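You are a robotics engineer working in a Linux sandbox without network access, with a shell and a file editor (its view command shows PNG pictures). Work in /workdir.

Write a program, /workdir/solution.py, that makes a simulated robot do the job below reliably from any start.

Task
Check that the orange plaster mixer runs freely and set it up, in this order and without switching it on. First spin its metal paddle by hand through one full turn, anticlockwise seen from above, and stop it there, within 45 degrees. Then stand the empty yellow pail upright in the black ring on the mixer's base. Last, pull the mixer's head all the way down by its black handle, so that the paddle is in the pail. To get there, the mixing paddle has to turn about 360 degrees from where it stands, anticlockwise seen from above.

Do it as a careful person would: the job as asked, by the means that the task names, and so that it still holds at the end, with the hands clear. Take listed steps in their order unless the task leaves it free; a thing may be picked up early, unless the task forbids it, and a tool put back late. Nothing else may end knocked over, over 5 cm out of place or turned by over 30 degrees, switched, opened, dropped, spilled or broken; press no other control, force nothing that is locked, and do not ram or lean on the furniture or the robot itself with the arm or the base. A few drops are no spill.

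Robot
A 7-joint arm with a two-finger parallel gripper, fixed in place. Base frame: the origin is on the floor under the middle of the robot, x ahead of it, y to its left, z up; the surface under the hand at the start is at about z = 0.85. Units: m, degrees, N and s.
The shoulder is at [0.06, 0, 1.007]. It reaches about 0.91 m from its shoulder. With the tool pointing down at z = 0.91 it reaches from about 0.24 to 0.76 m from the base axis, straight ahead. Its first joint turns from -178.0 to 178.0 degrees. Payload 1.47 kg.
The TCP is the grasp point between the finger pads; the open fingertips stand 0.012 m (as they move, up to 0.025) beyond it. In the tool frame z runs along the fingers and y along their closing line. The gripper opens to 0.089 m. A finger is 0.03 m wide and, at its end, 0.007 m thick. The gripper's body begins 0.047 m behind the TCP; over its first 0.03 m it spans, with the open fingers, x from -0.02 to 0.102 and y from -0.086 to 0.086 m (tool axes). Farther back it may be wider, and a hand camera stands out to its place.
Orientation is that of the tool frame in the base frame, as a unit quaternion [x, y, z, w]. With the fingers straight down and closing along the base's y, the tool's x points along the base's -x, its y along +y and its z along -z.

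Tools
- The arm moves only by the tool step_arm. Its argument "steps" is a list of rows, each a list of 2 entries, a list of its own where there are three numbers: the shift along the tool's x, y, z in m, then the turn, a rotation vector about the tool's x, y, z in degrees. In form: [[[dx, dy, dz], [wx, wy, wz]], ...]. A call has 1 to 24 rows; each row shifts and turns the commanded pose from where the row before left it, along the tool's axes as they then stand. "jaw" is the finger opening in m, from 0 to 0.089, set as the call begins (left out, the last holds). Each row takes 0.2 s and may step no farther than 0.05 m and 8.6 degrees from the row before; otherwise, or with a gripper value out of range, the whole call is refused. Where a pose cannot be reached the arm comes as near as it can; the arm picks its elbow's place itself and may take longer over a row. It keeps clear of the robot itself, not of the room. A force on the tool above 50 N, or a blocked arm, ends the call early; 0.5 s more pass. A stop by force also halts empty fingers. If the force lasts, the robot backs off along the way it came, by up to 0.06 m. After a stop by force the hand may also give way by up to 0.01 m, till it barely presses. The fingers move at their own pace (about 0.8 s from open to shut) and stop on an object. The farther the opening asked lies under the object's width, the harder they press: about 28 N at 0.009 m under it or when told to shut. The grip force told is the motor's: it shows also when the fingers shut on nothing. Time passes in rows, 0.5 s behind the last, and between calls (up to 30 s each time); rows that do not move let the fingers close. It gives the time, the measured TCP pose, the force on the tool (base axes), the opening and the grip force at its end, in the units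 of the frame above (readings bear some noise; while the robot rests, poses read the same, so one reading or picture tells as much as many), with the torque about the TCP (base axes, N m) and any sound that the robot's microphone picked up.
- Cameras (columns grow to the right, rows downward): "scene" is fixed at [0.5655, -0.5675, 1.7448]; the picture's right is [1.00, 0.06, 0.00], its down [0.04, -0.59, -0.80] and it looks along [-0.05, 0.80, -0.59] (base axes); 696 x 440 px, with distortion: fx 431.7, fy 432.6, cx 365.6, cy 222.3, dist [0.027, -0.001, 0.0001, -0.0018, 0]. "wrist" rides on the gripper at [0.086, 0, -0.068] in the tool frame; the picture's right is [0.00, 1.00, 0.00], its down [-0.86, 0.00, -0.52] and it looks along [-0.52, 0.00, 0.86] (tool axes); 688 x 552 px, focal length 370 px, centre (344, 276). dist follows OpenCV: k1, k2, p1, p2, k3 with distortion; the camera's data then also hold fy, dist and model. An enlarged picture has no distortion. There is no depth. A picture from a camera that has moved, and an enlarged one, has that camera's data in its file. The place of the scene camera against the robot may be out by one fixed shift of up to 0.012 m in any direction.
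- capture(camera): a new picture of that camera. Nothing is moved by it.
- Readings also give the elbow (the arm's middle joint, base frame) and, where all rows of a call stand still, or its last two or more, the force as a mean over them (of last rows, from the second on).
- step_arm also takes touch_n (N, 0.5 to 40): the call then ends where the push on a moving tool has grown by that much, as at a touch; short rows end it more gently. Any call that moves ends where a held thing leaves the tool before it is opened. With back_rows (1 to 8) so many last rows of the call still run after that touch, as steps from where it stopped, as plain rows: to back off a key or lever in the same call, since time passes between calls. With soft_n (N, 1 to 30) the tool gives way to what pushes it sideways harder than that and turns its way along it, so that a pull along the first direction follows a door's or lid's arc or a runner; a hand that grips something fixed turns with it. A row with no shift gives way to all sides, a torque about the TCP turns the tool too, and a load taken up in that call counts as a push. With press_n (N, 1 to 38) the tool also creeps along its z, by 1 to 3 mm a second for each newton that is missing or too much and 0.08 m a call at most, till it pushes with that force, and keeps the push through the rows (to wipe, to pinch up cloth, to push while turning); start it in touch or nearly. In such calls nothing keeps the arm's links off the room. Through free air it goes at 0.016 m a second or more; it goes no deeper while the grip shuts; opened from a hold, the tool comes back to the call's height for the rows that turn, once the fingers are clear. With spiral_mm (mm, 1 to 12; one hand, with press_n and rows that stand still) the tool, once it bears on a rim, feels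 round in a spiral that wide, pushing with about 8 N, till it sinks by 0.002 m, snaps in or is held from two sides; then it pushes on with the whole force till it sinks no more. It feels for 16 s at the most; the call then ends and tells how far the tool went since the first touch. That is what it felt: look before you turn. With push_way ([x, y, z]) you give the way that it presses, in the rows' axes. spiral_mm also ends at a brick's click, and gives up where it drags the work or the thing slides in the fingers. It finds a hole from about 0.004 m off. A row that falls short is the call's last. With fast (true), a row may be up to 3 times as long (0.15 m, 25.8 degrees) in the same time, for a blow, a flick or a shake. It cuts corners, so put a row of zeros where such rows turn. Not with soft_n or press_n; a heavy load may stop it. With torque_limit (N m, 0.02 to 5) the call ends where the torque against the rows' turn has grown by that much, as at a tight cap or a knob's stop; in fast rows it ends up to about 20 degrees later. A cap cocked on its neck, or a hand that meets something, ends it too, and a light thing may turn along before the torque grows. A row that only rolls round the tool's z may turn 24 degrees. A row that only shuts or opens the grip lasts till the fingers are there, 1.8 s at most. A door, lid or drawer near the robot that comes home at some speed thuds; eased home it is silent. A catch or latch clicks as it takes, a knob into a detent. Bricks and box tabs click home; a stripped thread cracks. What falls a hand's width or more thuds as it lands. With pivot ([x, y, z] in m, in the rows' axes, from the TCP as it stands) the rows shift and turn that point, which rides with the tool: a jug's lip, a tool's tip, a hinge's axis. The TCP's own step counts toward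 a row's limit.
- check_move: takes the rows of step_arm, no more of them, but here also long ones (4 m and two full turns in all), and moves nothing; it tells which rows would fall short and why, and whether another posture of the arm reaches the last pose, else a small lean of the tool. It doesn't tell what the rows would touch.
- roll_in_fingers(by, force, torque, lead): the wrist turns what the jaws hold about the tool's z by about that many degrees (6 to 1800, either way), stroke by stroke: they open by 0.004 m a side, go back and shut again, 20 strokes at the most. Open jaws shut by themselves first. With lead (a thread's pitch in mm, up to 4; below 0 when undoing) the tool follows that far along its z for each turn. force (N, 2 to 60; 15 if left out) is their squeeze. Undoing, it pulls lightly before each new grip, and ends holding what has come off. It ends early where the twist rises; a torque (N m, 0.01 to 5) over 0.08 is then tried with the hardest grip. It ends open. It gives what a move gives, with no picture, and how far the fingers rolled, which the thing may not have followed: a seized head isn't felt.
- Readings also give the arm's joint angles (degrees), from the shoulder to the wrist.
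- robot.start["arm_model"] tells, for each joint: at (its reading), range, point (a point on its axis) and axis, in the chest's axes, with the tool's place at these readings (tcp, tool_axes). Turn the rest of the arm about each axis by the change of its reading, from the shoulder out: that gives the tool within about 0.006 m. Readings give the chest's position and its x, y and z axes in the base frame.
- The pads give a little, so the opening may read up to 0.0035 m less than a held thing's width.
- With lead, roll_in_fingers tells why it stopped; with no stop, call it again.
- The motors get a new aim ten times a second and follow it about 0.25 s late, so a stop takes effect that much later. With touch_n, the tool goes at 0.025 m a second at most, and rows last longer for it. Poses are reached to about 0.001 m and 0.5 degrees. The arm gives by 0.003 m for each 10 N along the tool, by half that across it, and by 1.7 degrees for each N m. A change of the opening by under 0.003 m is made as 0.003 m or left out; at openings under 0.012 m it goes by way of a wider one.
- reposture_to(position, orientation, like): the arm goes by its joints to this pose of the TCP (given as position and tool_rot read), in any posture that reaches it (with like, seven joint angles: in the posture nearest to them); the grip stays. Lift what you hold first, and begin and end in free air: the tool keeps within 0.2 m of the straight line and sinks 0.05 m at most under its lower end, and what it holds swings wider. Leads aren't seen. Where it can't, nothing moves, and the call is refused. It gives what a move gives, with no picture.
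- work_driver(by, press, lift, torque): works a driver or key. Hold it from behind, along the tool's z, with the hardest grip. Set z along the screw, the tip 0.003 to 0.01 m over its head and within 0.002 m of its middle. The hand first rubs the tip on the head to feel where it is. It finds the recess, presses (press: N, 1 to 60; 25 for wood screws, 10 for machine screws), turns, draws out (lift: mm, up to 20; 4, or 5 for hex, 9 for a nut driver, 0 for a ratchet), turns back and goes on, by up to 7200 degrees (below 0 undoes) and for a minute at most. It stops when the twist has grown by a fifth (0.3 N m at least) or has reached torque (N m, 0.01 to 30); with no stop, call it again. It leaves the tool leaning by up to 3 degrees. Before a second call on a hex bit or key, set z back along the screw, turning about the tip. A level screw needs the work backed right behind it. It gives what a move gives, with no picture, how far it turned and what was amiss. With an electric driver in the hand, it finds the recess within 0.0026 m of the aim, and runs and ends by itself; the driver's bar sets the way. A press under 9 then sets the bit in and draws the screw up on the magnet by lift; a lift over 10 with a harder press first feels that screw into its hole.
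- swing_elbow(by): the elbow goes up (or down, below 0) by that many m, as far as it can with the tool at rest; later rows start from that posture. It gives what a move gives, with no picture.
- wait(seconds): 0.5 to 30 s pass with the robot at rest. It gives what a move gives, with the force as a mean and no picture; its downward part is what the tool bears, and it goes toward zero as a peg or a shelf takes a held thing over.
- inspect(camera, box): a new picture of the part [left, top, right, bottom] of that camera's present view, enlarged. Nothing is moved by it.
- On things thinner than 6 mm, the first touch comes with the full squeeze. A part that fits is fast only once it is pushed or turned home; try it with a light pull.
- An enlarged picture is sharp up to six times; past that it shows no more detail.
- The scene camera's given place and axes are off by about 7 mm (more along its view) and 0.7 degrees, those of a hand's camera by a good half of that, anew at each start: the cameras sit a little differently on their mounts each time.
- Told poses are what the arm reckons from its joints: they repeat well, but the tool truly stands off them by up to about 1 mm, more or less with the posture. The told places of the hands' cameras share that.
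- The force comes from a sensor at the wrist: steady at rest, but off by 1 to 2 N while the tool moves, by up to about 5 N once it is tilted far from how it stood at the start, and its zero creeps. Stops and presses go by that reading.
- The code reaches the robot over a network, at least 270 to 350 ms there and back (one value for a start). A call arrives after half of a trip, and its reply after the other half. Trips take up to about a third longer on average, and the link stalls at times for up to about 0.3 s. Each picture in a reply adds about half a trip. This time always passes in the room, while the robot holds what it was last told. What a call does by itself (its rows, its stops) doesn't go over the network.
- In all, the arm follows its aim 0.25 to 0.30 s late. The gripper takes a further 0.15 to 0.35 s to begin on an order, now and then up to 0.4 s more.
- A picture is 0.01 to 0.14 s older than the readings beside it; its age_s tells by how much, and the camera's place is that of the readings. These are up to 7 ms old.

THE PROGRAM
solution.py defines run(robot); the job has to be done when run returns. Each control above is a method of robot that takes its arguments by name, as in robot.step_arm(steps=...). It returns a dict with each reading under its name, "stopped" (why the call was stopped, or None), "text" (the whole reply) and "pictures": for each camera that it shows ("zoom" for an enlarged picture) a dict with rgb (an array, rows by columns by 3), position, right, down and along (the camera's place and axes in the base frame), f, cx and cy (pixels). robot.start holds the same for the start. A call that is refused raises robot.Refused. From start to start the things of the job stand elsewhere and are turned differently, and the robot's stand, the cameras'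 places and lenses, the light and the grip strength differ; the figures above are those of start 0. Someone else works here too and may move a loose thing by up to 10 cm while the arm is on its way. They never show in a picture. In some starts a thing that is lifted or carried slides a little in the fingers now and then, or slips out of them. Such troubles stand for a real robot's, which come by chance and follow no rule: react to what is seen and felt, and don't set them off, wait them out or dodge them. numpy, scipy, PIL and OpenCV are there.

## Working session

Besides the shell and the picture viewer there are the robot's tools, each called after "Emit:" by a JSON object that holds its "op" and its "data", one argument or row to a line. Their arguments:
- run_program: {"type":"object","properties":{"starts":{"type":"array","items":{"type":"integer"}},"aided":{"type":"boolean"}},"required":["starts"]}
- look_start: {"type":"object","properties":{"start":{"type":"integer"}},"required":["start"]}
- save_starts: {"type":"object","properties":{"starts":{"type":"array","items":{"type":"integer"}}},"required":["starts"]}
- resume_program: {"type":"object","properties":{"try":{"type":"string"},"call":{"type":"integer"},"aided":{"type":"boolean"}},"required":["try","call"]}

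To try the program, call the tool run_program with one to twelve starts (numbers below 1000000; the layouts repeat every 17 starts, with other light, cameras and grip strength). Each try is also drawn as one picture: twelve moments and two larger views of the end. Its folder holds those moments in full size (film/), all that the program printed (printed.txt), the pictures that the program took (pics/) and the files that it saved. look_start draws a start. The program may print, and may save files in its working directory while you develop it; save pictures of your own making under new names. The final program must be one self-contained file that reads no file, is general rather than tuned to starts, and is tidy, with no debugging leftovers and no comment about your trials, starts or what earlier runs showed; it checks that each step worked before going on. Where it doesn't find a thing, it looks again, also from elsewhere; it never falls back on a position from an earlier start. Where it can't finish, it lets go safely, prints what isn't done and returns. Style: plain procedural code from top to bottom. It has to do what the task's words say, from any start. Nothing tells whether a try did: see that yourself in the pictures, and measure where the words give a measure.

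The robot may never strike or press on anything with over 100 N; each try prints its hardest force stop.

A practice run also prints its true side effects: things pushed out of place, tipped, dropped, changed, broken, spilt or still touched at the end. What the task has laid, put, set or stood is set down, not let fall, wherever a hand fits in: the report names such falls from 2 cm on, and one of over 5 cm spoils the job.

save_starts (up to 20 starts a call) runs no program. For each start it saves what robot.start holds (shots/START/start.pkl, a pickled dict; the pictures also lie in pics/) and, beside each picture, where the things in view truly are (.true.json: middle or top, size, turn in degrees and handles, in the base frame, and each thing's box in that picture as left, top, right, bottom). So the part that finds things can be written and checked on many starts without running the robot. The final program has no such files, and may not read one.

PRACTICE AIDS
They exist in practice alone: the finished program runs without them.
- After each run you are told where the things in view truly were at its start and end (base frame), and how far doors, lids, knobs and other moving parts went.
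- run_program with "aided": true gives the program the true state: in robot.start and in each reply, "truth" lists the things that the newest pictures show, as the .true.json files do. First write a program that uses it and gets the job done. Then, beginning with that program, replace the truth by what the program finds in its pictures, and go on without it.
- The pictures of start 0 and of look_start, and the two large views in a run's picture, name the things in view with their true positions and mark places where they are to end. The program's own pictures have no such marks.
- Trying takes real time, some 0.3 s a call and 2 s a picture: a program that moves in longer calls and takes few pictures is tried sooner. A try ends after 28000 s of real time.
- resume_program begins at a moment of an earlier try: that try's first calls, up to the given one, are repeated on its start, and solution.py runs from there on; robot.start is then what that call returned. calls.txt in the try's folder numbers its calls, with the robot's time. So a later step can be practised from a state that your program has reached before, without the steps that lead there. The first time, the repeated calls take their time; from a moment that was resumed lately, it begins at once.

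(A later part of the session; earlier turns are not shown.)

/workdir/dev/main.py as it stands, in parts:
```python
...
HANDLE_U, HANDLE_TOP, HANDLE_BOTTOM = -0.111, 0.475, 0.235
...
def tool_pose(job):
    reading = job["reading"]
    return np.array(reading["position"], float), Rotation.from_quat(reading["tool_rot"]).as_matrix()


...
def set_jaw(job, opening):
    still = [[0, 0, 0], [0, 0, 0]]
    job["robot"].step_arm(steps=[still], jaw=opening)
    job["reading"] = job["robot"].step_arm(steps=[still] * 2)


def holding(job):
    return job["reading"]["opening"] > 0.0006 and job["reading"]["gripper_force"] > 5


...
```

```bash
cd /workdir && cat solution.py && wc -l dev/main.py && cat dev/main.py
```

```text
def run(robot):
    print(robot.start["text"])
    still = [[0, 0, 0], [0, 0, 0]]
    for i in range(4):
        r = robot.step_arm(steps=[still] * 2)
        t = [t for t in robot.capture(camera="wrist")["truth"] if t["name"] == "mixing pail"]
        print(r["time_s"], r["opening"], r["gripper_force"], r["force"], r["stopped"], t and (t[0]["centre"], t[0]["tilt"]))
636 dev/main.py
"""Check and set up the plaster mixer: spin its paddle, stand the pail in its ring, lower its head.

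Places on the mixer are given as (u, v, h) from the middle of the ring on top of the base:
u towards the column, v to the left, h up. Lengths are in metres and angles in degrees.
A pose is (position, rotation matrix) of the tool; a pail is (middle of its foot, its axis).
"""
import cv2
import numpy as np
from scipy.ndimage import map_coordinates
from scipy.optimize import least_squares
from scipy.spatial.transform import Rotation

BENCH_Z = 0.85
BASE_FRONT, BASE_BACK, BASE_SIDE, BASE_HEIGHT = -0.137, 0.225, 0.14, 0.02
RING_INNER, RING_OUTER, RING_HEIGHT = 0.0755, 0.0895, 0.0115
PAIL_RIM, PAIL_FOOT, PAIL_FLOOR, PAIL_HEIGHT = 0.0823, 0.0707, 0.0687, 0.15
PAIL_SLOPE = (PAIL_RIM - PAIL_FOOT) / PAIL_HEIGHT
HANDLE_U, HANDLE_TOP, HANDLE_BOTTOM = -0.111, 0.475, 0.235
# Edges of one wing of the paddle, from end to end, as (along the wing, across it, h).
WING_EDGES = np.array(
    [[(0.048, side, 0.25), (0.048, side, 0.318)] for side in (-0.0025, 0.0025)]
    + [[(0.047, 0, 0.3195 + rise), (0.008, 0, 0.328 + rise)] for rise in (-0.002, 0.002)]
    + [[(0.043, side, h), (0.008, side, h)]
       for side, h in ((-0.003, 0.297), (0.003, 0.282), (0.003, 0.2615), (-0.003, 0.249), (0, 0.2465))])

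CARRY_H = 0.023
UP = np.array([0.0, 0.0, 1.0])
SPOKES = np.array([(np.cos(a), np.sin(a), 0) for a in np.radians(np.arange(0, 360, 3))])
TANGENTS = np.cross(UP, SPOKES)
STEP_EDGE = np.array([-1.0, 0, 0, 0, 0, 0, 1])
DARK_LINE = np.r_[0.5, np.zeros(7), -1, np.zeros(7), 0.5]


# ---------------------------------------------------------------- moving

def about_z(angle):
    """Rotation matrix (or matrices) about the vertical."""
    return Rotation.from_rotvec(np.multiply.outer(angle, UP), degrees=True).as_matrix()


def angle_between(first, second):
    return np.degrees(Rotation.from_matrix(first.T @ second).magnitude())


def tool_pose(job):
    reading = job["reading"]
    return np.array(reading["position"], float), Rotation.from_quat(reading["tool_rot"]).as_matrix()


def place(job, u, v, h):
    return job["ring"] + about_z(job["yaw"]) @ (u, v, h)


def on_mixer(job, point):
    return about_z(-job["yaw"]) @ (point - job["ring"])


def aim(job, heading, pitch, roll=0):
    """Fingers turned left of the mixer's u by heading and down by pitch; at roll 0 the camera is on top."""
    level = np.array([[0.0, 0, 1], [0, -1, 0], [1, 0, 0]])
    pointed = Rotation.from_euler("ZY", [job["yaw"] + heading, pitch], degrees=True).as_matrix()
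    return pointed @ level @ about_z(roll)


def pose_at(job, u, v, h, heading, pitch, roll=0):
    return place(job, u, v, h), aim(job, heading, pitch, roll)


def shifted(pose, shift):
    return pose[0] + shift, pose[1]


def backed_off(pose, distance):
    return shifted(pose, -distance * pose[1][:, 2])


def arrived(job, pose):
    position, rotation = tool_pose(job)
    return np.linalg.norm(position - pose[0]) < 0.008 and angle_between(rotation, pose[1]) < 4


def move(job, poses, step=0.04, **options):
    """Go straight from pose to pose, ending at any stop. Tell whether the last pose was reached."""
    position, rotation = tool_pose(job)
    rows = []
    for goal, goal_rotation in poses:
        shift = goal - position
        turn = Rotation.from_matrix(rotation.T @ goal_rotation).as_rotvec(degrees=True)
        count = int(max(np.linalg.norm(shift) / step, np.linalg.norm(turn) / 8)) + 1
        for i in range(count):
            axes = rotation @ Rotation.from_rotvec(turn * i / count, degrees=True).as_matrix()
            rows.append([(axes.T @ shift / count).tolist(), (turn / count).tolist()])
        position, rotation = goal, goal_rotation
    for first in range(0, len(rows), 24):
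        job["reading"] = job["robot"].step_arm(steps=rows[first:first + 24], **options)
        if job["reading"]["stopped"]:
            return False
    return arrived(job, poses[-1])


def reach(job, poses, **options):
    """Like move, for a way that has to be free."""
    if not move(job, poses, **options):
        raise RuntimeError("the arm did not get through: " + (job["reading"]["stopped"] or "out of reach"))


def swing_to(job, pose, roll=0):
    """Go to a pose through free air, ending with the elbow up and the wrist untwisted."""
    position, rotation = pose
    wrist = position - 0.25 * rotation[:, 2]
    bearing = np.degrees(np.arctan2(wrist[1], wrist[0] - 0.06))
    pitch = np.degrees(np.arcsin(-rotation[2, 2]))
    try:
        job["reading"] = job["robot"].reposture_to(
            position=position.tolist(), orientation=Rotation.from_matrix(rotation).as_quat().tolist(),
            like=[float(bearing), -20, 0, 120, 0, float(pitch - 25), roll])
    except job["robot"].Refused:
        reach(job, [pose])
    if not arrived(job, pose):
        reach(job, [pose])


def set_jaw(job, opening):
    still = [[0, 0, 0], [0, 0, 0]]
    job["robot"].step_arm(steps=[still], jaw=opening)
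    job["reading"] = job["robot"].step_arm(steps=[still] * 2)


def holding(job):
    return job["reading"]["opening"] > 0.0006 and job["reading"]["gripper_force"] > 5


def let_go(job):
    """Lower whatever is held until it is borne, then open the fingers."""
    if holding(job):
        move(job, [shifted(tool_pose(job), -0.055 * UP)], step=0.004, touch_n=5)
    set_jaw(job, 0.04)


# ---------------------------------------------------------------- pictures

def mounted(picture, mount):
    """A picture with its camera's place and axes corrected by a shift and a turn in its own axes."""
    axes = np.column_stack([picture["right"], picture["down"], picture["along"]])
    return dict(picture, eye=picture["position"] + axes @ mount[:3],
                axes=axes @ Rotation.from_rotvec(mount[3:]).as_matrix())


def look(job, camera="wrist"):
    picture = job["robot"].capture(camera=camera)["pictures"][camera]
    return mounted(picture, job["mount"] if camera == "wrist" else np.zeros(6))


def colours(view, blur=0.8):
    return np.moveaxis(cv2.GaussianBlur(view["rgb"].astype(np.float32), (0, 0), blur), -1, 0)


def project(view, points):
    local = (points - view["eye"]) @ view["axes"]
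    x, y = np.moveaxis(local[..., :2] / np.maximum(local[..., 2:], 0.01), -1, 0)
    if "dist" in view:
        k1, k2, p1, p2, k3 = view["dist"]
        r2 = np.minimum(x * x + y * y, 2.0)
        gain = 1 + r2 * (k1 + r2 * (k2 + r2 * k3))
        x, y = (x * gain + 2 * p1 * x * y + p2 * (r2 + 2 * x * x),
                y * gain + 2 * p2 * x * y + p1 * (r2 + 2 * y * y))
    return np.stack([view["f"] * x + view["cx"], view.get("fy", view["f"]) * y + view["cy"]], -1)


def sample(image, pixels):
    """The image's values at these pixels; not a number outside it."""
    return map_coordinates(image, [pixels[..., 1], pixels[..., 0]], order=1, cval=np.nan)


def project_edges(view, points, tangents):
    """Pixels of points on edges, and the unit normals of those edges in the picture."""
    pixels = project(view, points)
    along = project(view, points + 1e-3 * tangents) - pixels
    along /= np.linalg.norm(along, axis=-1, keepdims=True) + 1e-12
    return pixels, np.stack([-along[..., 1], along[..., 0]], -1)


def snap(image, pixels, normals, span, kernel, least):
    """Slide each pixel along its normal to the best match of the kernel; tell which ones found one."""
    half = len(kernel) // 2
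    steps = np.arange(-2 * span - half - 1, 2 * span + half + 2) / 2
    profile = sample(image, pixels[:, None] + steps[:, None] * normals[:, None])
    match = np.lib.stride_tricks.sliding_window_view(np.nan_to_num(profile), len(kernel), axis=1) @ kernel
    best = match[:, 1:-1].argmax(1) + 1
    before, peak, after = (match[np.arange(len(pixels)), best + i] for i in (-1, 0, 1))
    fraction = np.clip((after - before) / np.maximum(2 * peak - before - after, 1e-6), -1, 1)
    found = (peak > least) & (peak >= before) & (peak >= after) & np.isfinite(profile).all(1)
    return pixels + (steps[best + half] + fraction / 4)[:, None] * normals, found


# ---------------------------------------------------------------- finding the mixer

def spot_ring(view):
    """The place where a dark ring on orange shows best, and the share of it that shows."""
    red, green, _ = colours(view)
    cell = 0.003
    x, y = np.meshgrid(np.arange(-0.5, 1.0, cell), np.arange(-1.0, 1.0, cell))
    ground = np.stack([x, y, np.full_like(x, BENCH_Z + BASE_HEIGHT)], -1)
    pixels = project(view, ground + RING_HEIGHT / 2 * UP)
    red, green = np.nan_to_num(sample(red, pixels)), np.nan_to_num(sample(green, pixels))
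    orange = np.clip(((red - green) / (red + green + 10) - 0.08) / 0.05, 0, 1)
    shares = []
    for spoke in SPOKES[::5]:
        inside, on, outside = (tuple(-np.round(radius * spoke[1::-1] / cell).astype(int)) for radius in
                               (RING_INNER - 0.018, (RING_INNER + RING_OUTER) / 2, RING_OUTER + 0.018))
        lit = np.minimum(np.roll(red, inside, (0, 1)), np.roll(red, outside, (0, 1)))
        dark = np.clip(1.5 - 1.5 * np.roll(red, on, (0, 1)) / (lit + 1), 0, 1)
        shares.append(dark * np.roll(orange, inside, (0, 1)) * np.roll(orange, outside, (0, 1)))
    share = cv2.GaussianBlur(np.mean(shares, 0), (0, 0), 1)
    return ground[np.unravel_index(share.argmax(), share.shape)], share.max()


def spot_mixer(view):
    """The ring's place, the heading of the orange base round it, and how sure that is."""
    ring, share = spot_ring(view)
    red, green, _ = colours(view)
    redness = (red - green) / (red + green + 10)
    level = np.median(np.nan_to_num(sample(redness, project(view, ring + 0.04 * SPOKES))))
    orange = np.clip((redness / max(level, 0.05) - 0.5) / 0.35, 0, 1)
    lengthwise, crosswise = np.linspace(-0.12, 0.21, 20), np.linspace(-0.12, 0.12, 16)
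    border = np.array([((u, side * BASE_SIDE, 0), (0, side, 0)) for u in lengthwise for side in (-1, 1)]
                      + [((u, v, 0), (np.sign(u), 0, 0)) for u in (BASE_FRONT, BASE_BACK) for v in crosswise])
    long_end = np.array([(u, v, 0) for u in (0.18, 0.2) for v in crosswise])
    yaws = np.arange(-180, 180, 0.5)
    turns = about_z(yaws).transpose(0, 2, 1)
    edge, outward = ring + border[:, 0] @ turns, border[:, 1] @ turns
    edge[..., 2] -= BASE_HEIGHT * (((view["eye"] - edge) * outward).sum(-1) > 0)
    fit = np.nan_to_num(sample(orange, project(view, ring + long_end @ turns)), nan=0.5).mean(1) / 2
    for gap in (0.004, 0.008, 0.014):
        inside, outside = (sample(orange, project(view, edge + way * gap * outward)) for way in (-1, 1))
        fit += np.nan_to_num(inside - outside).mean(1) / 3
    yaw = yaws[fit.argmax()]
    lead = fit.max() - fit[abs((yaws - yaw + 180) % 360 - 180) > 30].max()
    return ring, yaw, lead if share > 0.5 else 0.0


def ring_outline(view, ring):
    """Points and tangents of the ring's outer and inner outline, as the camera sees them."""
    facing = SPOKES @ (view["eye"] - ring)
    outer = ring + RING_OUTER * SPOKES + RING_HEIGHT * np.outer(facing < RING_OUTER, UP)
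    inner = ring + RING_INNER * SPOKES + RING_HEIGHT * np.outer(facing > RING_INNER, UP)
    return np.vstack([outer, inner]), np.vstack([TANGENTS, -TANGENTS])


def calibrate(job, views):
    """Fit the ring's place and the wrist camera's mount to views of the ring from several sides."""
    spotted = [(view, *spot_ring(view)) for view in views]
    spotted = [(view, colours(view)[0], ring) for view, ring, share in spotted if share > 0.4]
    if len(spotted) < 3:
        raise RuntimeError("the ring is not seen from enough sides")
    guess = np.r_[job["ring"], np.zeros(6)]
    spread = np.r_[0.05, 0.05, 0.003, [0.005] * 3, [0.007] * 3]
    state = guess
    for round_, span in enumerate((8, 6, 4, 3, 2)):
        edges = []
        for view, red, ring in spotted:
            seen = mounted(view, state[3:]) if round_ else view
            pixels, normals = project_edges(seen, *ring_outline(seen, state[:3] if round_ else ring))
            edges.append((view, normals, *snap(red, pixels, normals, span, STEP_EDGE, 15)))

        def misfit(trial):
            gaps = []
            for view, normals, pixels, found in edges:
                seen = mounted(view, trial[3:])
                gaps.append(((project(seen, ring_outline(seen, trial[:3])[0]) - pixels) * normals).sum(1)[found])
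            return np.concatenate(gaps + [1.2 * (trial - guess) / spread])

        result = least_squares(misfit, state, loss="soft_l1", x_scale=0.005)
        state = result.x
    if np.median(abs(result.fun)) > 1.5:
        raise RuntimeError("the views of the ring do not agree")
    job["ring"], job["mount"] = state[:3], state[3:]


def search_mixer(job):
    """Find the mixer roughly, turning the hand from side to side if neither camera shows it."""
    position, rotation = tool_pose(job)
    views = [mounted(picture, np.zeros(6)) for picture in job["robot"].start["pictures"].values()]
    for bearing in (0, 40, 80, 40, 0, -40, -80, None):
        job["ring"], job["yaw"], lead = max(map(spot_mixer, views), key=lambda found: found[2])
        if lead > 0.12:
            return views
        if bearing is not None:
            reach(job, [(about_z(bearing) @ (0.28, 0, position[2]), about_z(bearing) @ rotation)])
            views = [look(job), look(job, "scene")]
    raise RuntimeError("the mixer is not to be seen")


def survey_mixer(job):
    """Find the mixer, bring the hand round to its front and measure the ring's place closely."""
    search_mixer(job)
    views = [mounted(job["robot"].start["pictures"]["wrist"], np.zeros(6))]
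    position, rotation = tool_pose(job)
    u, v, h = on_mixer(job, position)
    reach(job, [(place(job, min(u, -0.33), v, h), rotation)])
    for back, heading in ((0.21, 0), (0.24, 20), (0.24, -20)):
        swing_to(job, pose_at(job, -back, 0, 0.25, heading, 45))
        views.append(look(job))
        ring, yaw, lead = spot_mixer(views[-1])
        if lead > 0.12:
            job["ring"], job["yaw"] = ring, yaw
            break
    else:
        raise RuntimeError("the mixer is not where it seemed to be")
    for way in ([(-0.12, 0.07, 0.18, -30, 42)],
                [(-0.14, 0, 0.18, 15, 48), (-0.095, 0.03, 0.17, 45, 55)],
                [(-0.15, -0.03, 0.2, 35, 40), (-0.135, -0.08, 0.285, 30, 5)]):
        reach(job, [pose_at(job, *point) for point in way])
        views.append(look(job))
    calibrate(job, views)


# ---------------------------------------------------------------- the paddle

def paddle_evidence(job, view, wings):
    """For each wing angle, how well the picture's edges run along those of the paddle."""
    slopes = np.array([cv2.Sobel(c, cv2.CV_32F, 1, 0) + 1j * cv2.Sobel(c, cv2.CV_32F, 0, 1)
                       for c in colours(view)]) / 8
    grain = (slopes ** 2).sum(0) / ((abs(slopes) ** 2).sum(0) + 40)
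    edges = np.vstack([WING_EDGES, WING_EDGES * (-1, 1, 1)])
    runs = np.tile(edges[:, 1] - edges[:, 0], (14, 1))
    points = np.linspace(edges[:, 0], edges[:, 1], 14).reshape(-1, 3)
    turns = about_z(job["yaw"] + 180 + wings).transpose(0, 2, 1)
    pixels, normals = project_edges(view, job["ring"] + points @ turns, runs @ turns)
    shaft, across = project_edges(view, job["ring"] + points * UP, UP)
    clear_of_shaft = abs(((pixels - shaft) * across).sum(-1)) > 13
    wanted = clear_of_shaft * (normals[..., 0] - 1j * normals[..., 1]) ** 2
    return np.max([np.nan_to_num((sample(grain, pixels + (x, y)) * wanted).real).mean(1)
                   for x in (-2, 0, 2) for y in (-2, 0, 2)], 0)


def paddle_lookout(job, heading):
    return backed_off(pose_at(job, 0, 0, 0.285 - 0.011, heading, 5), 0.13)


def wing_angle(job):
    """The wings' angle from the mixer's front, anticlockwise and modulo 180."""
    wings = np.arange(360.0)
    evidence = []
    for heading in (24, 48, 36):
        reach(job, [paddle_lookout(job, heading)])
        evidence.append(paddle_evidence(job, look(job), wings))
        fit = np.mean(evidence, 0)
        wing = wings[fit.argmax()]
        lead = fit.max() - fit[abs((wings - wing + 90) % 180 - 90) > 20].max()
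        if lead > 0.15:
            return wing % 180
    raise RuntimeError("the paddle is not to be made out")


def push_wing(job, wing, end):
    """Reach in behind a wing with the shut fingers and push it round to the end angle."""
    def fingertip(u, v, angle):
        return backed_off(pose_at(job, u, v, 0.29, 10 + 18 * np.clip(angle / 140, 0, 1), 5), 0.02)

    angles = np.linspace(wing - 38, end - 16, int((end - wing + 22) / 10) + 2)
    u, v, _ = about_z(angles[0]) @ (-0.044, 0, 0)
    reach(job, [fingertip(-0.085, v, angles[0])])
    arc = [fingertip(*(about_z(angle) @ (-0.038, 0, 0))[:2], angle) for angle in angles[1:]]
    move(job, [fingertip(u, v, angles[0])] + arc, touch_n=10)
    aside = about_z(job["yaw"]) @ (0, -0.004, 0)
    reach(job, [shifted(backed_off(tool_pose(job), 0.02), aside), backed_off(tool_pose(job), 0.06)])


def spin_paddle(job):
    """Push the paddle through one turn in strokes, measuring what each stroke did."""
    set_jaw(job, 0.0)
    wing, turned, stalls = wing_angle(job), 0.0, 0
    while turned < 350:
        wing = (wing + 40) % 180 - 40
        push_wing(job, wing, min(wing + 360 - turned, wing + 95, 156))
        gain = (wing_angle(job) - wing + 40) % 180 - 40
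        wing, turned = wing + gain, turned + gain
        stalls += gain < 4
        if stalls > 2:
            raise RuntimeError(f"the paddle does not run freely beyond {turned:.0f} degrees")
    if turned > 400:
        raise RuntimeError(f"the paddle ran on to {turned:.0f} degrees")
    print(f"The paddle has turned {turned:.0f} degrees.")
    reach(job, [backed_off(paddle_lookout(job, 24), 0.035)], jaw=0.06)
    swing_to(job, pose_at(job, -0.21, 0, 0.25, 10, 45))


# ---------------------------------------------------------------- the pail

def yellowness(view):
    red, green, blue = colours(view, 1.0) + 10
    return np.log(green * green / red / blue)


def lean(pail):
    return np.degrees(np.arccos(min(pail[1][2], 1.0)))


def spot_pail(view, around, span, cell, heights):
    """The foot of the upright pail whose outline best bounds something yellow, and the share that does."""
    yellow, spokes = yellowness(view), SPOKES[::3]
    steps = np.arange(-span, span, cell)
    feet = np.stack(np.meshgrid(around[0] + steps, around[1] + steps, heights), -1).reshape(-1, 1, 3)
    eye = view["eye"] - feet
    wall_shows = (eye * spokes).sum(-1) > PAIL_FOOT + PAIL_SLOPE * eye[..., 2]
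    edge = feet + np.where(wall_shows[..., None], PAIL_FOOT * spokes, PAIL_RIM * spokes + PAIL_HEIGHT * UP)
    inside, outside = (sample(yellow, project(view, edge + way * cell * spokes)) for way in (-1, 1))
    share = np.nan_to_num((inside - outside) / 0.3).clip(-1, 1).mean(1)
    return feet[share.argmax(), 0], share.max()


def pail_outline(view, state):
    """Points and tangents of the pail's outline and of its floor's edge, and which are in sight."""
    turn = Rotation.from_rotvec([state[3], state[4], 0]).as_matrix()
    eye = (view["eye"] - state[:3]) @ turn
    wall_shows = SPOKES @ eye > PAIL_RIM + PAIL_SLOPE * eye[2]
    outline = np.where(wall_shows[:, None], PAIL_FOOT * SPOKES - (PAIL_HEIGHT - 0.003) * UP, PAIL_RIM * SPOKES)
    shadow_inset = 3.5 * (eye[2] + PAIL_HEIGHT) / view["f"]
    floor = (PAIL_FLOOR - shadow_inset) * SPOKES - (PAIL_HEIGHT - 0.006) * UP
    at_rim = floor + (eye - floor) * floor[0, 2] / (floor[0, 2] - eye[2])
    in_sight = np.r_[np.ones(len(SPOKES), bool), np.linalg.norm(at_rim, axis=1) < PAIL_RIM - 0.006]
    return state[:3] + np.vstack([outline, floor]) @ turn.T, np.vstack([-TANGENTS, TANGENTS]) @ turn.T, in_sight


def fit_pail(view, pail):
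    """The pail that fits the picture best near a guess, or None if too little of it is borne out."""
    red, green, blue = colours(view, 1.0)
    yellow, light = 2 * green - red - blue, 100 * np.log(cv2.GaussianBlur(red + green, (0, 0), 1.0) + 10)
    count = len(SPOKES)
    spread = np.array([0.02, 0.02, 0.02, 0.15, 0.15])
    best, best_support = None, 0
    for tip in [np.zeros(3), *(0.1 * SPOKES[::20])]:
        guess = np.r_[pail[0] + PAIL_HEIGHT * pail[1], (np.cross(UP, pail[1]) + tip)[:2]]
        state = guess
        for span_mm in (10, 6, 4, 2.5, 2.5):
            points, tangents, in_sight = pail_outline(view, state)
            pixels, normals = project_edges(view, points, tangents)
            pixel_mm = 1000 * (points - view["eye"]) @ view["axes"][:, 2] / view["f"]
            outline_span, floor_span = (int(span_mm / max(np.median(part), 0.2)) + 1 for part in np.split(pixel_mm, 2))
            outline = snap(yellow, pixels[:count], normals[:count], outline_span, STEP_EDGE, 15)
            floor = snap(light, pixels[count:], normals[count:], floor_span, DARK_LINE, 6)
            pixels, found = np.vstack([outline[0], floor[0]]), np.r_[outline[1], floor[1]] & in_sight

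            def gaps_mm(trial):
                return (pixel_mm * ((project(view, pail_outline(view, trial)[0]) - pixels) * normals).sum(1))[found]

            state = least_squares(lambda trial: np.r_[gaps_mm(trial), 0.5 * (trial - guess) / spread], state,
                                  loss="cauchy", f_scale=0.3 * span_mm, x_scale=spread, ftol=1e-4).x
        found[found] = abs(gaps_mm(state)) < 1.2
        if min(found[:count].sum(), found[count:].sum()) >= 15 and found.sum() > best_support:
            axis = Rotation.from_rotvec([state[3], state[4], 0]).apply(UP)
            best, best_support = (state[:3] - PAIL_HEIGHT * axis, axis), found.sum()
    return best


def see_pail(job, around):
    """The pail as the wrist camera shows it near a place, or None."""
    view = look(job)
    foot, share = spot_pail(view, around, 0.15, 0.006, job["ring"][2] + np.arange(-BASE_HEIGHT, 0.011, 0.01))
    return fit_pail(view, (foot, UP)) if share > 0.25 else None


def inspect_pail(job, foot):
    """Look into the pail: from straight above, or at a slant where the paddle is in the way."""
    u, v, _ = on_mixer(job, foot)
    if np.hypot(u, v) > 0.2:
        lookout = pose_at(job, u - 0.04, v - 0.04, 0.23, 40, 58)
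    else:
        lookout = pose_at(job, min(u, 0) - 0.11, v, 0.205, 10, 42)
    reach(job, [lookout], jaw=0.06)
    return see_pail(job, foot)


def search_pail(job):
    """Find the pail with the scene camera, else with the wrist camera from several places."""
    for lookout in (None, (-0.2, 0.06, 0.25, 55, 40), (-0.21, 0, 0.25, 0, 45), (-0.2, -0.06, 0.25, -50, 40), None):
        if lookout:
            reach(job, [pose_at(job, *lookout)])
        view = look(job, "wrist" if lookout else "scene")
        foot, share = spot_pail(view, job["ring"], 0.6, 0.01, job["ring"][2] - np.array([BASE_HEIGHT, 0]))
        pail = inspect_pail(job, foot) if share > 0.55 else None
        if pail:
            return pail
    raise RuntimeError("the pail is not to be seen standing anywhere")


def rim_grip(job, pail):
    """The pose that pinches the pail's wall at the front left, with the hand slanted to pass under the paddle."""
    foot, axis = pail
    outward = np.cross(axis, about_z(job["yaw"] + 45)[:, 0])
    outward /= np.linalg.norm(outward)
    ahead = np.cross(outward, axis)
    wall = (axis + 0.09 * outward) / np.hypot(1, 0.09)
    cos, sin = np.cos(np.radians(55)), np.sin(np.radians(55))
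    z, x = cos * ahead - sin * wall, sin * ahead + cos * wall
    return foot + PAIL_HEIGHT * axis + 0.081 * outward - 0.017 * wall, np.column_stack([x, np.cross(z, x), z])


def held_pail(job, pail, before):
    """Where the pail sits in the hand now, given where it was at an earlier pose; None if it is gone."""
    if not holding(job):
        return None
    position, rotation = tool_pose(job)
    turn = rotation @ before[1].T
    return fit_pail(look(job), (position + turn @ (pail[0] - before[0]), turn @ pail[1]))


def grip_pail(job, pail):
    """Hover over the rim until the pail is seen where the hand aims, then pinch it."""
    for _ in range(4):
        reach(job, [shifted(rim_grip(job, pail), 0.055 * UP)])
        aimed_at, pail = pail[0], see_pail(job, pail[0])
        if pail is None:
            return None
        if np.linalg.norm(pail[0] - aimed_at) < 0.012:
            grip = rim_grip(job, pail)
            if not move(job, [shifted(grip, 0.04 * UP), grip], touch_n=5):
                return None
            set_jaw(job, 0.0)
            return held_pail(job, pail, tool_pose(job))
    return None


def carry(job, pail, foot, **options):
    """Bring the held pail upright to a place and see how it sits then; None if the hold has failed."""
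    before = tool_pose(job)
    right = Rotation.from_rotvec(np.cross(pail[1], UP)).as_matrix()
    goal = foot + right @ (before[0] - pail[0]), right @ before[1]
    proper = rim_grip(job, (foot, UP))
    if np.linalg.norm(goal[0] - proper[0]) > 0.015 or angle_between(goal[1], proper[1]) > 12:
        return None
    move(job, [goal], **{"step": 0.02, **options})
    return held_pail(job, pail, before)


def seated(job, pail, slack=0.0):
    u, v, h = on_mixer(job, pail[0])
    return np.hypot(u, v) < 0.007 and h < 0.004 + slack and lean(pail) < 2.8


def bring_to_ring(job, pail):
    """Carry the held pail low over the bench and lower it into the ring, trying beside if it catches."""
    u, v, _ = on_mixer(job, pail[0])
    way = [(u, v)] + ([(min(u, -0.07), 0.2)] if v > 0.2 else []) + [(0, 0)]
    for u, v in way:
        pail = pail and carry(job, pail, place(job, u, v, CARRY_H))
    for nudge in [np.zeros(3), *(0.003 * SPOKES[[0, 60, 20, 80, 40, 100]])]:
        pail = pail and carry(job, pail, job["ring"] + nudge + (RING_HEIGHT + 0.006) * UP)
        pail = pail and carry(job, pail, job["ring"] + nudge - 0.008 * UP, step=0.004, touch_n=5)
        if pail is None:
            return False
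        if seated(job, pail, 0.0025):
            return True
    return False


def place_pail(job):
    """Take the pail and stand it in the ring, afresh from wherever it stands if that went wrong."""
    pail = search_pail(job)
    for _ in range(8):
        held = grip_pail(job, pail)
        if held and bring_to_ring(job, held):
            set_jaw(job, 0.04)
        else:
            let_go(job)
        position, rotation = tool_pose(job)
        reach(job, [(np.r_[position[:2], max(position[2], job["ring"][2] + 0.19)], rotation)])
        pail = inspect_pail(job, position + about_z(job["yaw"]) @ (0.057, -0.057, 0)) or search_pail(job)
        if seated(job, pail):
            print("The pail stands in the ring.")
            return
    raise RuntimeError("the pail would not go into the ring")


# ---------------------------------------------------------------- the head

def handle_height(job, near):
    """The height at which the wrist camera shows the handle's black bar, or None."""
    view = look(job)
    light = np.log(colours(view, 1.5).sum(0) + 30)
    heights = near + np.arange(-0.04, 0.04, 0.001)
    bars = np.array([[place(job, HANDLE_U, v, h) for v in np.linspace(-0.03, 0.03, 9)] for h in heights])
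    across = np.cross(about_z(job["yaw"])[:, 1], bars - view["eye"])
    across /= np.linalg.norm(across, axis=-1, keepdims=True)
    shades = [sample(light, project(view, bars + offset * across)) for offset in (-0.015, -0.007, 0.007, 0.015)]
    contrast = np.nan_to_num(shades[0] - shades[1] - shades[2] + shades[3]).mean(1)
    if contrast.max() < 0.4:
        return None
    return np.median(heights[contrast > 0.7 * contrast.max()])


def lower_head(job):
    """Grip the handle, pull it down to its stop, let go and see that it stays there."""
    def on_handle(h):
        return pose_at(job, HANDLE_U, 0, h, 0, 38, 90)

    reach(job, [pose_at(job, -0.23, 0, 0.27, 0, 45)], jaw=0.055)
    swing_to(job, pose_at(job, -0.25, 0, 0.46, 0, 38, 90), 90)
    height = HANDLE_TOP
    for _ in range(3):
        for distance in (0.09, 0.11, 0.07):
            reach(job, [backed_off(on_handle(height), distance)])
            seen = handle_height(job, height)
            if seen is not None:
                break
        else:
            raise RuntimeError("the handle is not to be seen")
        if height < HANDLE_BOTTOM + 0.004 and seen < HANDLE_BOTTOM + 0.01:
            print("The head is all the way down.")
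            return
        if move(job, [backed_off(on_handle(seen), 0.05), on_handle(seen)], touch_n=8):
            set_jaw(job, 0.0)
        if holding(job):
            move(job, [on_handle(min(seen, HANDLE_BOTTOM + 0.02))], step=0.012)
            for push in (12, 20, 30):
                move(job, [on_handle(HANDLE_BOTTOM - 0.02)], step=0.004, touch_n=push)
                if on_mixer(job, tool_pose(job)[0])[2] < HANDLE_BOTTOM + 0.004:
                    break
        set_jaw(job, 0.055)
        height = on_mixer(job, tool_pose(job)[0])[2]
    raise RuntimeError("the head does not go all the way down")


def run(robot):
    job = {"robot": robot, "reading": robot.start, "mount": np.zeros(6)}
    to_do = ["spinning the paddle", "standing the pail in the ring", "pulling the head down"]
    try:
        survey_mixer(job)
        for step in (spin_paddle, place_pail, lower_head):
            step(job)
            to_do.pop(0)
    except (RuntimeError, robot.Refused) as reason:
        let_go(job)
        move(job, [backed_off(tool_pose(job), 0.08)], touch_n=8)
        print(f"Not done: {', '.join(to_do)} ({reason}).")
```

```bash
cd /workdir && cat dev/tail.py && ls runs && cat runs/010_start1/calls.txt | sed -n 40,70p
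```

```text
# ---- development logging
import pickle as _pickle, sys as _sys
_run, _look, _move, _swing, _jaw = run, look, move, swing_to, set_jaw
_LOG = []
_OUT = []
def _p(*a):
    _OUT.append(" ".join(str(x) for x in a))
def _caller():
    f = _sys._getframe(2); names = []
    while f and len(names) < 4:
        if f.f_code.co_name not in ("reach", "run"): names.append(f.f_code.co_name)
        f = f.f_back
    return "<".join(names[:2])
def look(job, camera="wrist"):
    r = job["robot"].capture(camera=camera)
    view = mounted(r["pictures"][camera], job["mount"] if camera == "wrist" else np.zeros(6))
    _LOG.append(dict(label=_caller(), pic=r["pictures"][camera], r=job["reading"], truth=r.get("truth"), ring=job.get("ring"), yaw=job.get("yaw"), mount=job["mount"]))
    job["truth"] = r.get("truth"); _G["job"] = job
    return view
_G = {}
def _t(name):
    return next((t for t in (_G["job"].get("truth") or []) if t["name"] == name), None)
def _state(job, what, ok):
    r = job["reading"]
    _p("  ", what, r["time_s"], ok, np.round(on_mixer(job, tool_pose(job)[0]), 4), np.round(r["joint angles"]).astype(int).tolist(), r["force"], r["opening"], r["gripper_force"], r["stopped"] or "", [l for l in r["text"].split("\n") if "reach" in l or "sound" in l] or "")
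def move(job, poses, step=0.04, **o):
    ok = _move(job, poses, step, **o); _state(job, "move " + _caller(), ok); return ok
def swing_to(job, pose, roll=0):
    _swing(job, pose, roll); _state(job, "swing", "")
def set_jaw(job, opening):
    _jaw(job, opening); _state(job, "jaw", opening)
_fit, _wing, _handle, _cal, _spot = fit_pail, wing_angle, handle_height, calibrate, spot_pail
def fit_pail(view, pail):
    out = _fit(view, pail); t = _t("mixing pail"); _LOG[-1]["guess"] = pail; _LOG[-1]["pail"] = out
    if out: _p("PAIL", _LOG[-1]["label"], np.round(on_mixer(_G["job"], out[0]) * 1e3, 1), "lean %.1f" % lean(out), t and ("err", np.round((out[0] + 0.075 * out[1] - t["centre"]) * 1e3, 1), t["tilt"]))
    else: _p("PAIL none", _LOG[-1]["label"], t and (t["centre"], t["tilt"]))
    return out
def spot_pail(*a):
    out = _spot(*a); _p("SPOT", np.round(on_mixer(_G["job"], out[0]), 3), round(out[1], 2)); return out
def wing_angle(job):
    w = _wing(job); t = _t("mixing paddle"); _p("WING", w, t and (t["now"] + 90) % 180); return w
def handle_height(job, near):
    h = _handle(job, near); _p("HANDLE", h); return h
def calibrate(job, views):
    _cal(job, views); t = _t("mixer base"); _p("CAL", job["ring"].round(4), job["yaw"], t and ((job["ring"] - t["top"]) * 1e3).round(1), (job["mount"] * 1e3).round(1))
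def run(robot):
    _LOG.append(dict(label="start", pic=robot.start["pictures"]["wrist"], scene=robot.start["pictures"]["scene"], truth=robot.start.get("truth")))
    try:
        _run(robot)
    finally:
        _pickle.dump(_LOG, open("log.pkl", "wb")); open("trace.txt", "w").write("\n".join(_OUT) + "\n")
002_start0
003_start0
004_start0
004_start8
005_start0
005_start8
006_start0
006_start11
006_start15
006_start2
006_start4
006_start8
009_start0
009_start11
009_start4
010_start1
010_start3
010_start4
010_start5
010_start6
010_start7
40 75.8 s reposture_to
41 76.2 s capture
42 79.0 s step_arm
43 79.4 s capture
44 82.0 s step_arm
45 82.3 s capture
46 86.5 s step_arm
47 89.1 s step_arm
48 90.3 s step_arm
49 90.7 s capture
50 92.5 s step_arm
51 94.4 s step_arm
52 95.6 s step_arm
53 96.7 s step_arm
54 98.4 s step_arm
55 98.7 s capture
56 100.8 s step_arm
57 101.1 s capture
58 104.5 s step_arm
59 106.6 s step_arm
60 107.8 s step_arm
61 108.2 s capture
62 110.1 s step_arm
63 110.5 s capture
64 112.7 s step_arm
65 113.1 s capture
66 116.6 s step_arm
67 117.0 s capture
68 118.5 s step_arm
69 118.8 s capture
70 121.5 s step_arm
```

Emit:
{"op": "resume_program", "data": {
  "try": "010_start1",
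  "call": 50,
  "aided": true
}}

```text
start 1: the program ran to its end; ended at 100 s after 8 calls; force stops 0; side effects: mix pail is still touched; picture: runs/011_start1/film.png
truly, at the start (base frame, m): mixing paddle middle [0.67, 0.05, 1.192], turned to 0.0 degrees (shut 0.0, open 360.0); mixing pail middle [0.599, 0.326, 0.925], turned -98.0 degrees; mixer base top [0.67, 0.05, 0.87], turned -90.0 degrees; mixer head middle [0.69, 0.05, 1.38], slid to 0.24 (shut 0.0, open 0.24); mixer switch middle [0.555, -0.055, 0.881], turned to -0.0 degrees (shut 0.0, open 50.0)
truly, at the end (base frame, m): mixing paddle middle [0.67, 0.05, 1.192], turned to 359.4 degrees (shut 0.0, open 360.0); mixing pail middle [0.597, 0.33, 0.964], turned -97.0 degrees; mixer head middle [0.69, 0.05, 1.38], slid to 0.24 (shut 0.0, open 0.24); kitchen scale tare button middle [0.444, 0.525, 0.869], slid to -0.0 (shut 0.0, open 0.002); kitchen scale middle [0.53, 0.58, 0.859], turned -90.0 degrees; measuring jug middle [0.833, 0.33, 0.922], turned 110.0 degrees
truly, parts that move: mixing paddle turns from 0 (shut) to 360 (open) degrees: 0 at the start, 0 to 359.4 on the way, 359.4 at the end; mixer head slides from 0 (shut) to 240 (open) mm: 240 at the start, 240 to 240 on the way, 240 at the end; mixer switch turns from 0 (shut) to 50 (open) degrees: -0 at the start, -0 to -0 on the way, -0 at the end; kitchen scale tare button slides from 0 (shut) to 2 (open) mm: -0 at the start, -0 to -0 on the way, -0 at the end
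time_s: 92.5
position: [0.5428, 0.3835, 1.0236]
tool_rot: [0.875, 0.378, 0.293, -0.073]
force: [0.2, 0.0, -1.6]
ft_torque: [0.09, 0.09, 0.02]
opening: 0.0089
gripper_force: 2.6
joint angles: [3.1, 6.6, 36.2, 115.9, -10.5, 24.0, -0.6]
elbow: [0.1341, 0.035, 1.2931]
joints allow a turn about the tool's z of: [180.0, -210.0]
chest position: [0.0, 0.0001, 1.0071]
chest axes: [[1.0, 0.0, 0.0], [0.0, 1.0, 0.0], [0.0, 0.0, 1.0]]
93.8 0.0041 26.3 [0.1, -0.1, -1.5] None ([0.597, 0.331, 0.964], 0)
95.6 0.0041 26.2 [-0.1, -0.1, -1.6] None ([0.597, 0.33, 0.964], 0)
97.4 0.0041 26.1 [0.0, 0.0, -1.5] None ([0.597, 0.33, 0.964], 0)
99.1 0.0041 26.2 [0.0, -0.1, -1.5] None ([0.597, 0.33, 0.964], 0)
```

```bash
cd /workdir && cat runs/010_start1/trace.txt | sed -n 30,100p | cut -c1-220
```

```text
   move push_wing<spin_paddle 64.0 True [-0.1044 -0.0312  0.2919] [33, -20, -42, 151, -33, -40, 11] [0.2, -0.1, 0.3] 0.0 21.0  
   move push_wing<spin_paddle 68.0 True [-0.0296 -0.043   0.2919] [33, 6, -53, 128, -52, -54, 40] [0.4, -0.4, 0.0] 0.0 20.9  
   move push_wing<spin_paddle 69.4 True [-0.0861 -0.0628  0.2967] [31, -9, -53, 139, -58, -48, 33] [0.0, -0.2, 0.1] 0.0 20.9  
   move wing_angle<wing_angle 70.5 True [-0.1181 -0.0528  0.2853] [34, -12, -58, 142, -66, -51, 35] [0.7, -0.4, -0.1] 0.0 21.2  
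WING 89.0 89.39999999999998
   move spin_paddle<<module> 72.6 True [-0.1502 -0.0664  0.2884] [29, -21, -56, 146, -72, -47, 34] [0.6, -0.4, 0.1] 0.06 0.1  
   swing 75.8  [-2.104e-01 -2.000e-04  2.500e-01] [-11, -48, 15, 149, 28, 35, -23] [0.4, -0.2, 0.0] 0.06 0.0  
SPOT [-0.08  0.27 -0.02] 1.0
   move inspect_pail<search_pail 79.0 True [-0.1205  0.2315  0.2305] [-4, -7, 31, 114, 16, 42, -22] [-0.1, -0.1, 0.0] 0.06 0.0  
SPOT [-0.074  0.276 -0.02 ] 1.0
PAIL see_pail<inspect_pail [-71.  276.3 -19.2] lean 0.2 ('err', array([-0.3, -0.2,  0.4]), 0)
   move grip_pail<place_pail 82.0 True [-0.1266  0.3305  0.1694] [2, 5, 37, 115, -7, 26, -3] [0.3, -0.1, 0.4] 0.06 0.0  
SPOT [-0.071  0.282 -0.02 ] 0.65
PAIL see_pail<grip_pail [-71.  276.2 -19.4] lean 0.2 ('err', array([-0.5, -0. ,  0.2]), 0)
   move grip_pail<place_pail 86.5 True [-0.1267  0.3333  0.1126] [4, 10, 34, 119, -16, 18, 4] [0.1, 0.1, 0.5] 0.06 0.0  
   jaw 90.3 0.0 [-0.1269  0.3338  0.1128] [5, 10, 34, 119, -17, 18, 4] [0.1, -0.4, 0.2] 0.0043 26.7  
PAIL held_pail<grip_pail [-73.7 280.7 -17.7] lean 0.1 ('err', array([-1.1,  0.2,  2. ]), 0)
   move carry<bring_to_ring 92.5 True [-0.1265  0.3338  0.154 ] [3, 7, 36, 116, -10, 24, -1] [0.2, 0.0, -1.6] 0.0089 2.1  
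   jaw 95.6 0.04 [-0.1266  0.3339  0.1536] [3, 7, 36, 116, -11, 24, -1] [0.1, -0.2, -0.1] 0.0401 0.1  
   move place_pail<<module> 96.7 True [-0.1272  0.3339  0.1898] [2, 4, 37, 112, -7, 29, -3] [0.1, -0.5, -0.3] 0.0401 0.1  
   move inspect_pail<place_pail 98.4 True [-0.1104  0.2365  0.2304] [-4, -5, 31, 112, 13, 41, -20] [0.6, 0.0, 0.1] 0.06 0.0  
SPOT [-0.07   0.283 -0.02 ] 0.96
PAIL see_pail<inspect_pail [-71.1 282.5 -19.2] lean 0.2 ('err', array([-0.5,  0.1,  0.4]), 0)
   move grip_pail<place_pail 100.8 True [-0.127   0.3398  0.1692] [4, 6, 36, 114, -10, 26, -1] [0.0, -0.3, 0.5] 0.06 0.0  
SPOT [-0.071  0.289 -0.02 ] 0.64
PAIL see_pail<grip_pail [-71.4 282.5 -19.3] lean 0.1 ('err', array([-1. ,  0.2,  0.3]), 0)
   move grip_pail<place_pail 104.5 True [-0.127   0.3381  0.1122] [2, 11, 37, 118, -20, 18, 6] [0.0, 0.4, 0.1] 0.06 0.1  
   jaw 107.8 0.0 [-0.1272  0.3383  0.1124] [2, 11, 37, 118, -19, 18, 6] [0.3, -0.2, 0.3] 0.0041 25.6  
PAIL held_pail<grip_pail [-70.6 286.3 -16.9] lean 0.8 ('err', array([-1.7, -0.4,  1.7]), 1)
   move carry<bring_to_ring 110.1 True [-0.1265  0.3366  0.1538] [-1, 8, 40, 116, -10, 24, 0] [0.0, 0.0, -1.3] 0.0041 25.7  
PAIL held_pail<carry [-69.7 286.5  23.4] lean 0.3 ('err', array([-1.6,  0.2,  1.1]), 0)
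   move carry<bring_to_ring 112.7 True [-0.1268  0.2502  0.154 ] [-7, -4, 38, 126, 18, 24, -29] [0.0, -0.1, -1.1] 0.0041 25.6  
PAIL held_pail<carry [-71.2 200.   23.2] lean 0.1 ('err', array([-1.7, -0.6,  1.9]), 0)
   move carry<bring_to_ring 116.6 True [-0.0545  0.0504  0.1538] [-14, -2, 20, 121, 34, 35, -64] [0.5, -0.2, -1.6] 0.0041 25.7  
PAIL held_pail<carry [ 1.7 -0.5 21.6] lean 0.4 ('err', array([-0.6, -0.5,  0.3]), 0)
   move carry<bring_to_ring 118.5 True [-0.057   0.0495  0.1496] [-14, -2, 20, 122, 36, 35, -66] [0.0, -0.3, -1.4] 0.0041 25.8  
PAIL held_pail<carry [ 0.1 -0.  17.4] lean 0.2 ('err', array([-0.5,  0.2, -0.9]), 0)
   move carry<bring_to_ring 121.5 False [-0.0566  0.0502  0.1326] [-14, -1, 20, 123, 37, 32, -67] [0.1, -0.1, 0.2] 0.0041 25.8 stopped in row 7: the force on the tool changed by as much as was asked; the commanded pose n
PAIL held_pail<carry [-0.  0.  0.] lean 0.2 ('err', array([-0.3, -0.4, -0.3]), 0)
   jaw 125.1 0.04 [-0.0565  0.0502  0.1326] [-14, -1, 20, 123, 37, 32, -67] [0.0, -0.1, 0.1] 0.0401 0.2  
   move place_pail<<module> 126.4 True [-0.0567  0.0502  0.1898] [-14, -4, 19, 118, 32, 41, -62] [0.1, 0.0, -0.1] 0.0401 0.0  
   move inspect_pail<place_pail 128.2 True [-0.1097 -0.0074  0.2049] [-17, -24, 23, 142, 41, 16, -38] [0.5, 0.0, 0.1] 0.06 0.1  
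SPOT [-0.006 -0.001  0.   ] 1.0
PAIL see_pail<inspect_pail [-0.6  0.   0.6] lean 0.2 ('err', array([-0.9, -0.4,  0.2]), 0)
   move lower_head<<module> 131.0 True [-2.303e-01  2.000e-04  2.694e-01] [-17, -55, 20, 148, 23, 40, -10] [0.4, -0.1, -0.4] 0.0547 0.1  
   swing 134.2  [-2.495e-01  2.000e-04  4.606e-01] [5, -47, 4, 119, -5, 57, 100] [0.2, -0.1, 0.0] 0.0547 0.1  
   move lower_head<<module> 135.6 True [-0.1816 -0.0008  0.5302] [3, -29, 4, 96, -4, 61, 98] [0.1, -0.1, 0.2] 0.0547 0.0  
HANDLE 0.47500000000000003
   move lower_head<<module> 140.6 True [-1.114e-01  4.000e-04  4.752e-01] [2, -22, 5, 102, -6, 49, 99] [0.3, -0.2, 0.0] 0.0547 0.1  
   jaw 143.6 0.0 [-0.1111  0.0006  0.4764] [2, -22, 4, 102, -6, 49, 98] [2.1, -0.4, 3.0] 0.0197 28.0  
   move lower_head<<module> 148.3 True [-0.1111  0.0005  0.2626] [-1, -27, 6, 141, -9, 13, 104] [2.6, -3.1, 10.4] 0.0197 28.0  
   move lower_head<<module> 151.3 False [-0.1109  0.0004  0.2362] [-2, -26, 8, 144, -10, 8, 105] [0.9, -0.1, 1.4] 0.0197 27.7 stopped in row 11: the force on the tool changed by as much as was asked; the commanded pose n
   jaw 154.2 0.055 [-0.1109  0.0004  0.2362] [-2, -26, 7, 144, -10, 8, 104] [0.1, -0.2, 0.3] 0.0552 0.0  
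   move lower_head<<module> 155.8 True [-1.815e-01  1.000e-04  2.910e-01] [2, -43, 5, 146, -6, 25, 102] [0.1, 0.0, 0.1] 0.0552 0.1  
HANDLE 0.2342201143325773
```

```bash
cd /workdir && python - <<'E'
s=open('dev/main.py').read()
s=s.replace('''def holding(job):
    return job["reading"]["opening"] > 0.0006 and job["reading"]["gripper_force"] > 5
''','''def holding(job):
    return 0.0006 < job["reading"]["opening"] < 0.03
''')
s=s.replace('''    if not holding(job):
        return None
    position, rotation = tool_pose(job)
    turn = rotation @ before[1].T
''','''    if job["reading"]["gripper_force"] < 10:
        set_jaw(job, 0.0)
    if not holding(job):
        return None
    position, rotation = tool_pose(job)
    turn = rotation @ before[1].T
''')
s=s.replace("if height < HANDLE_BOTTOM + 0.004 and seen < HANDLE_BOTTOM + 0.01:","if height < HANDLE_BOTTOM + 0.006 and seen < HANDLE_BOTTOM + 0.005:")
s=s.replace("[2] < HANDLE_BOTTOM + 0.004:","[2] < HANDLE_BOTTOM + 0.006:")
open('dev/main.py','w').write(s)
E
cat dev/main.py dev/tail.py > solution.py; python -c "import solution"
```

```text
(no output)
```

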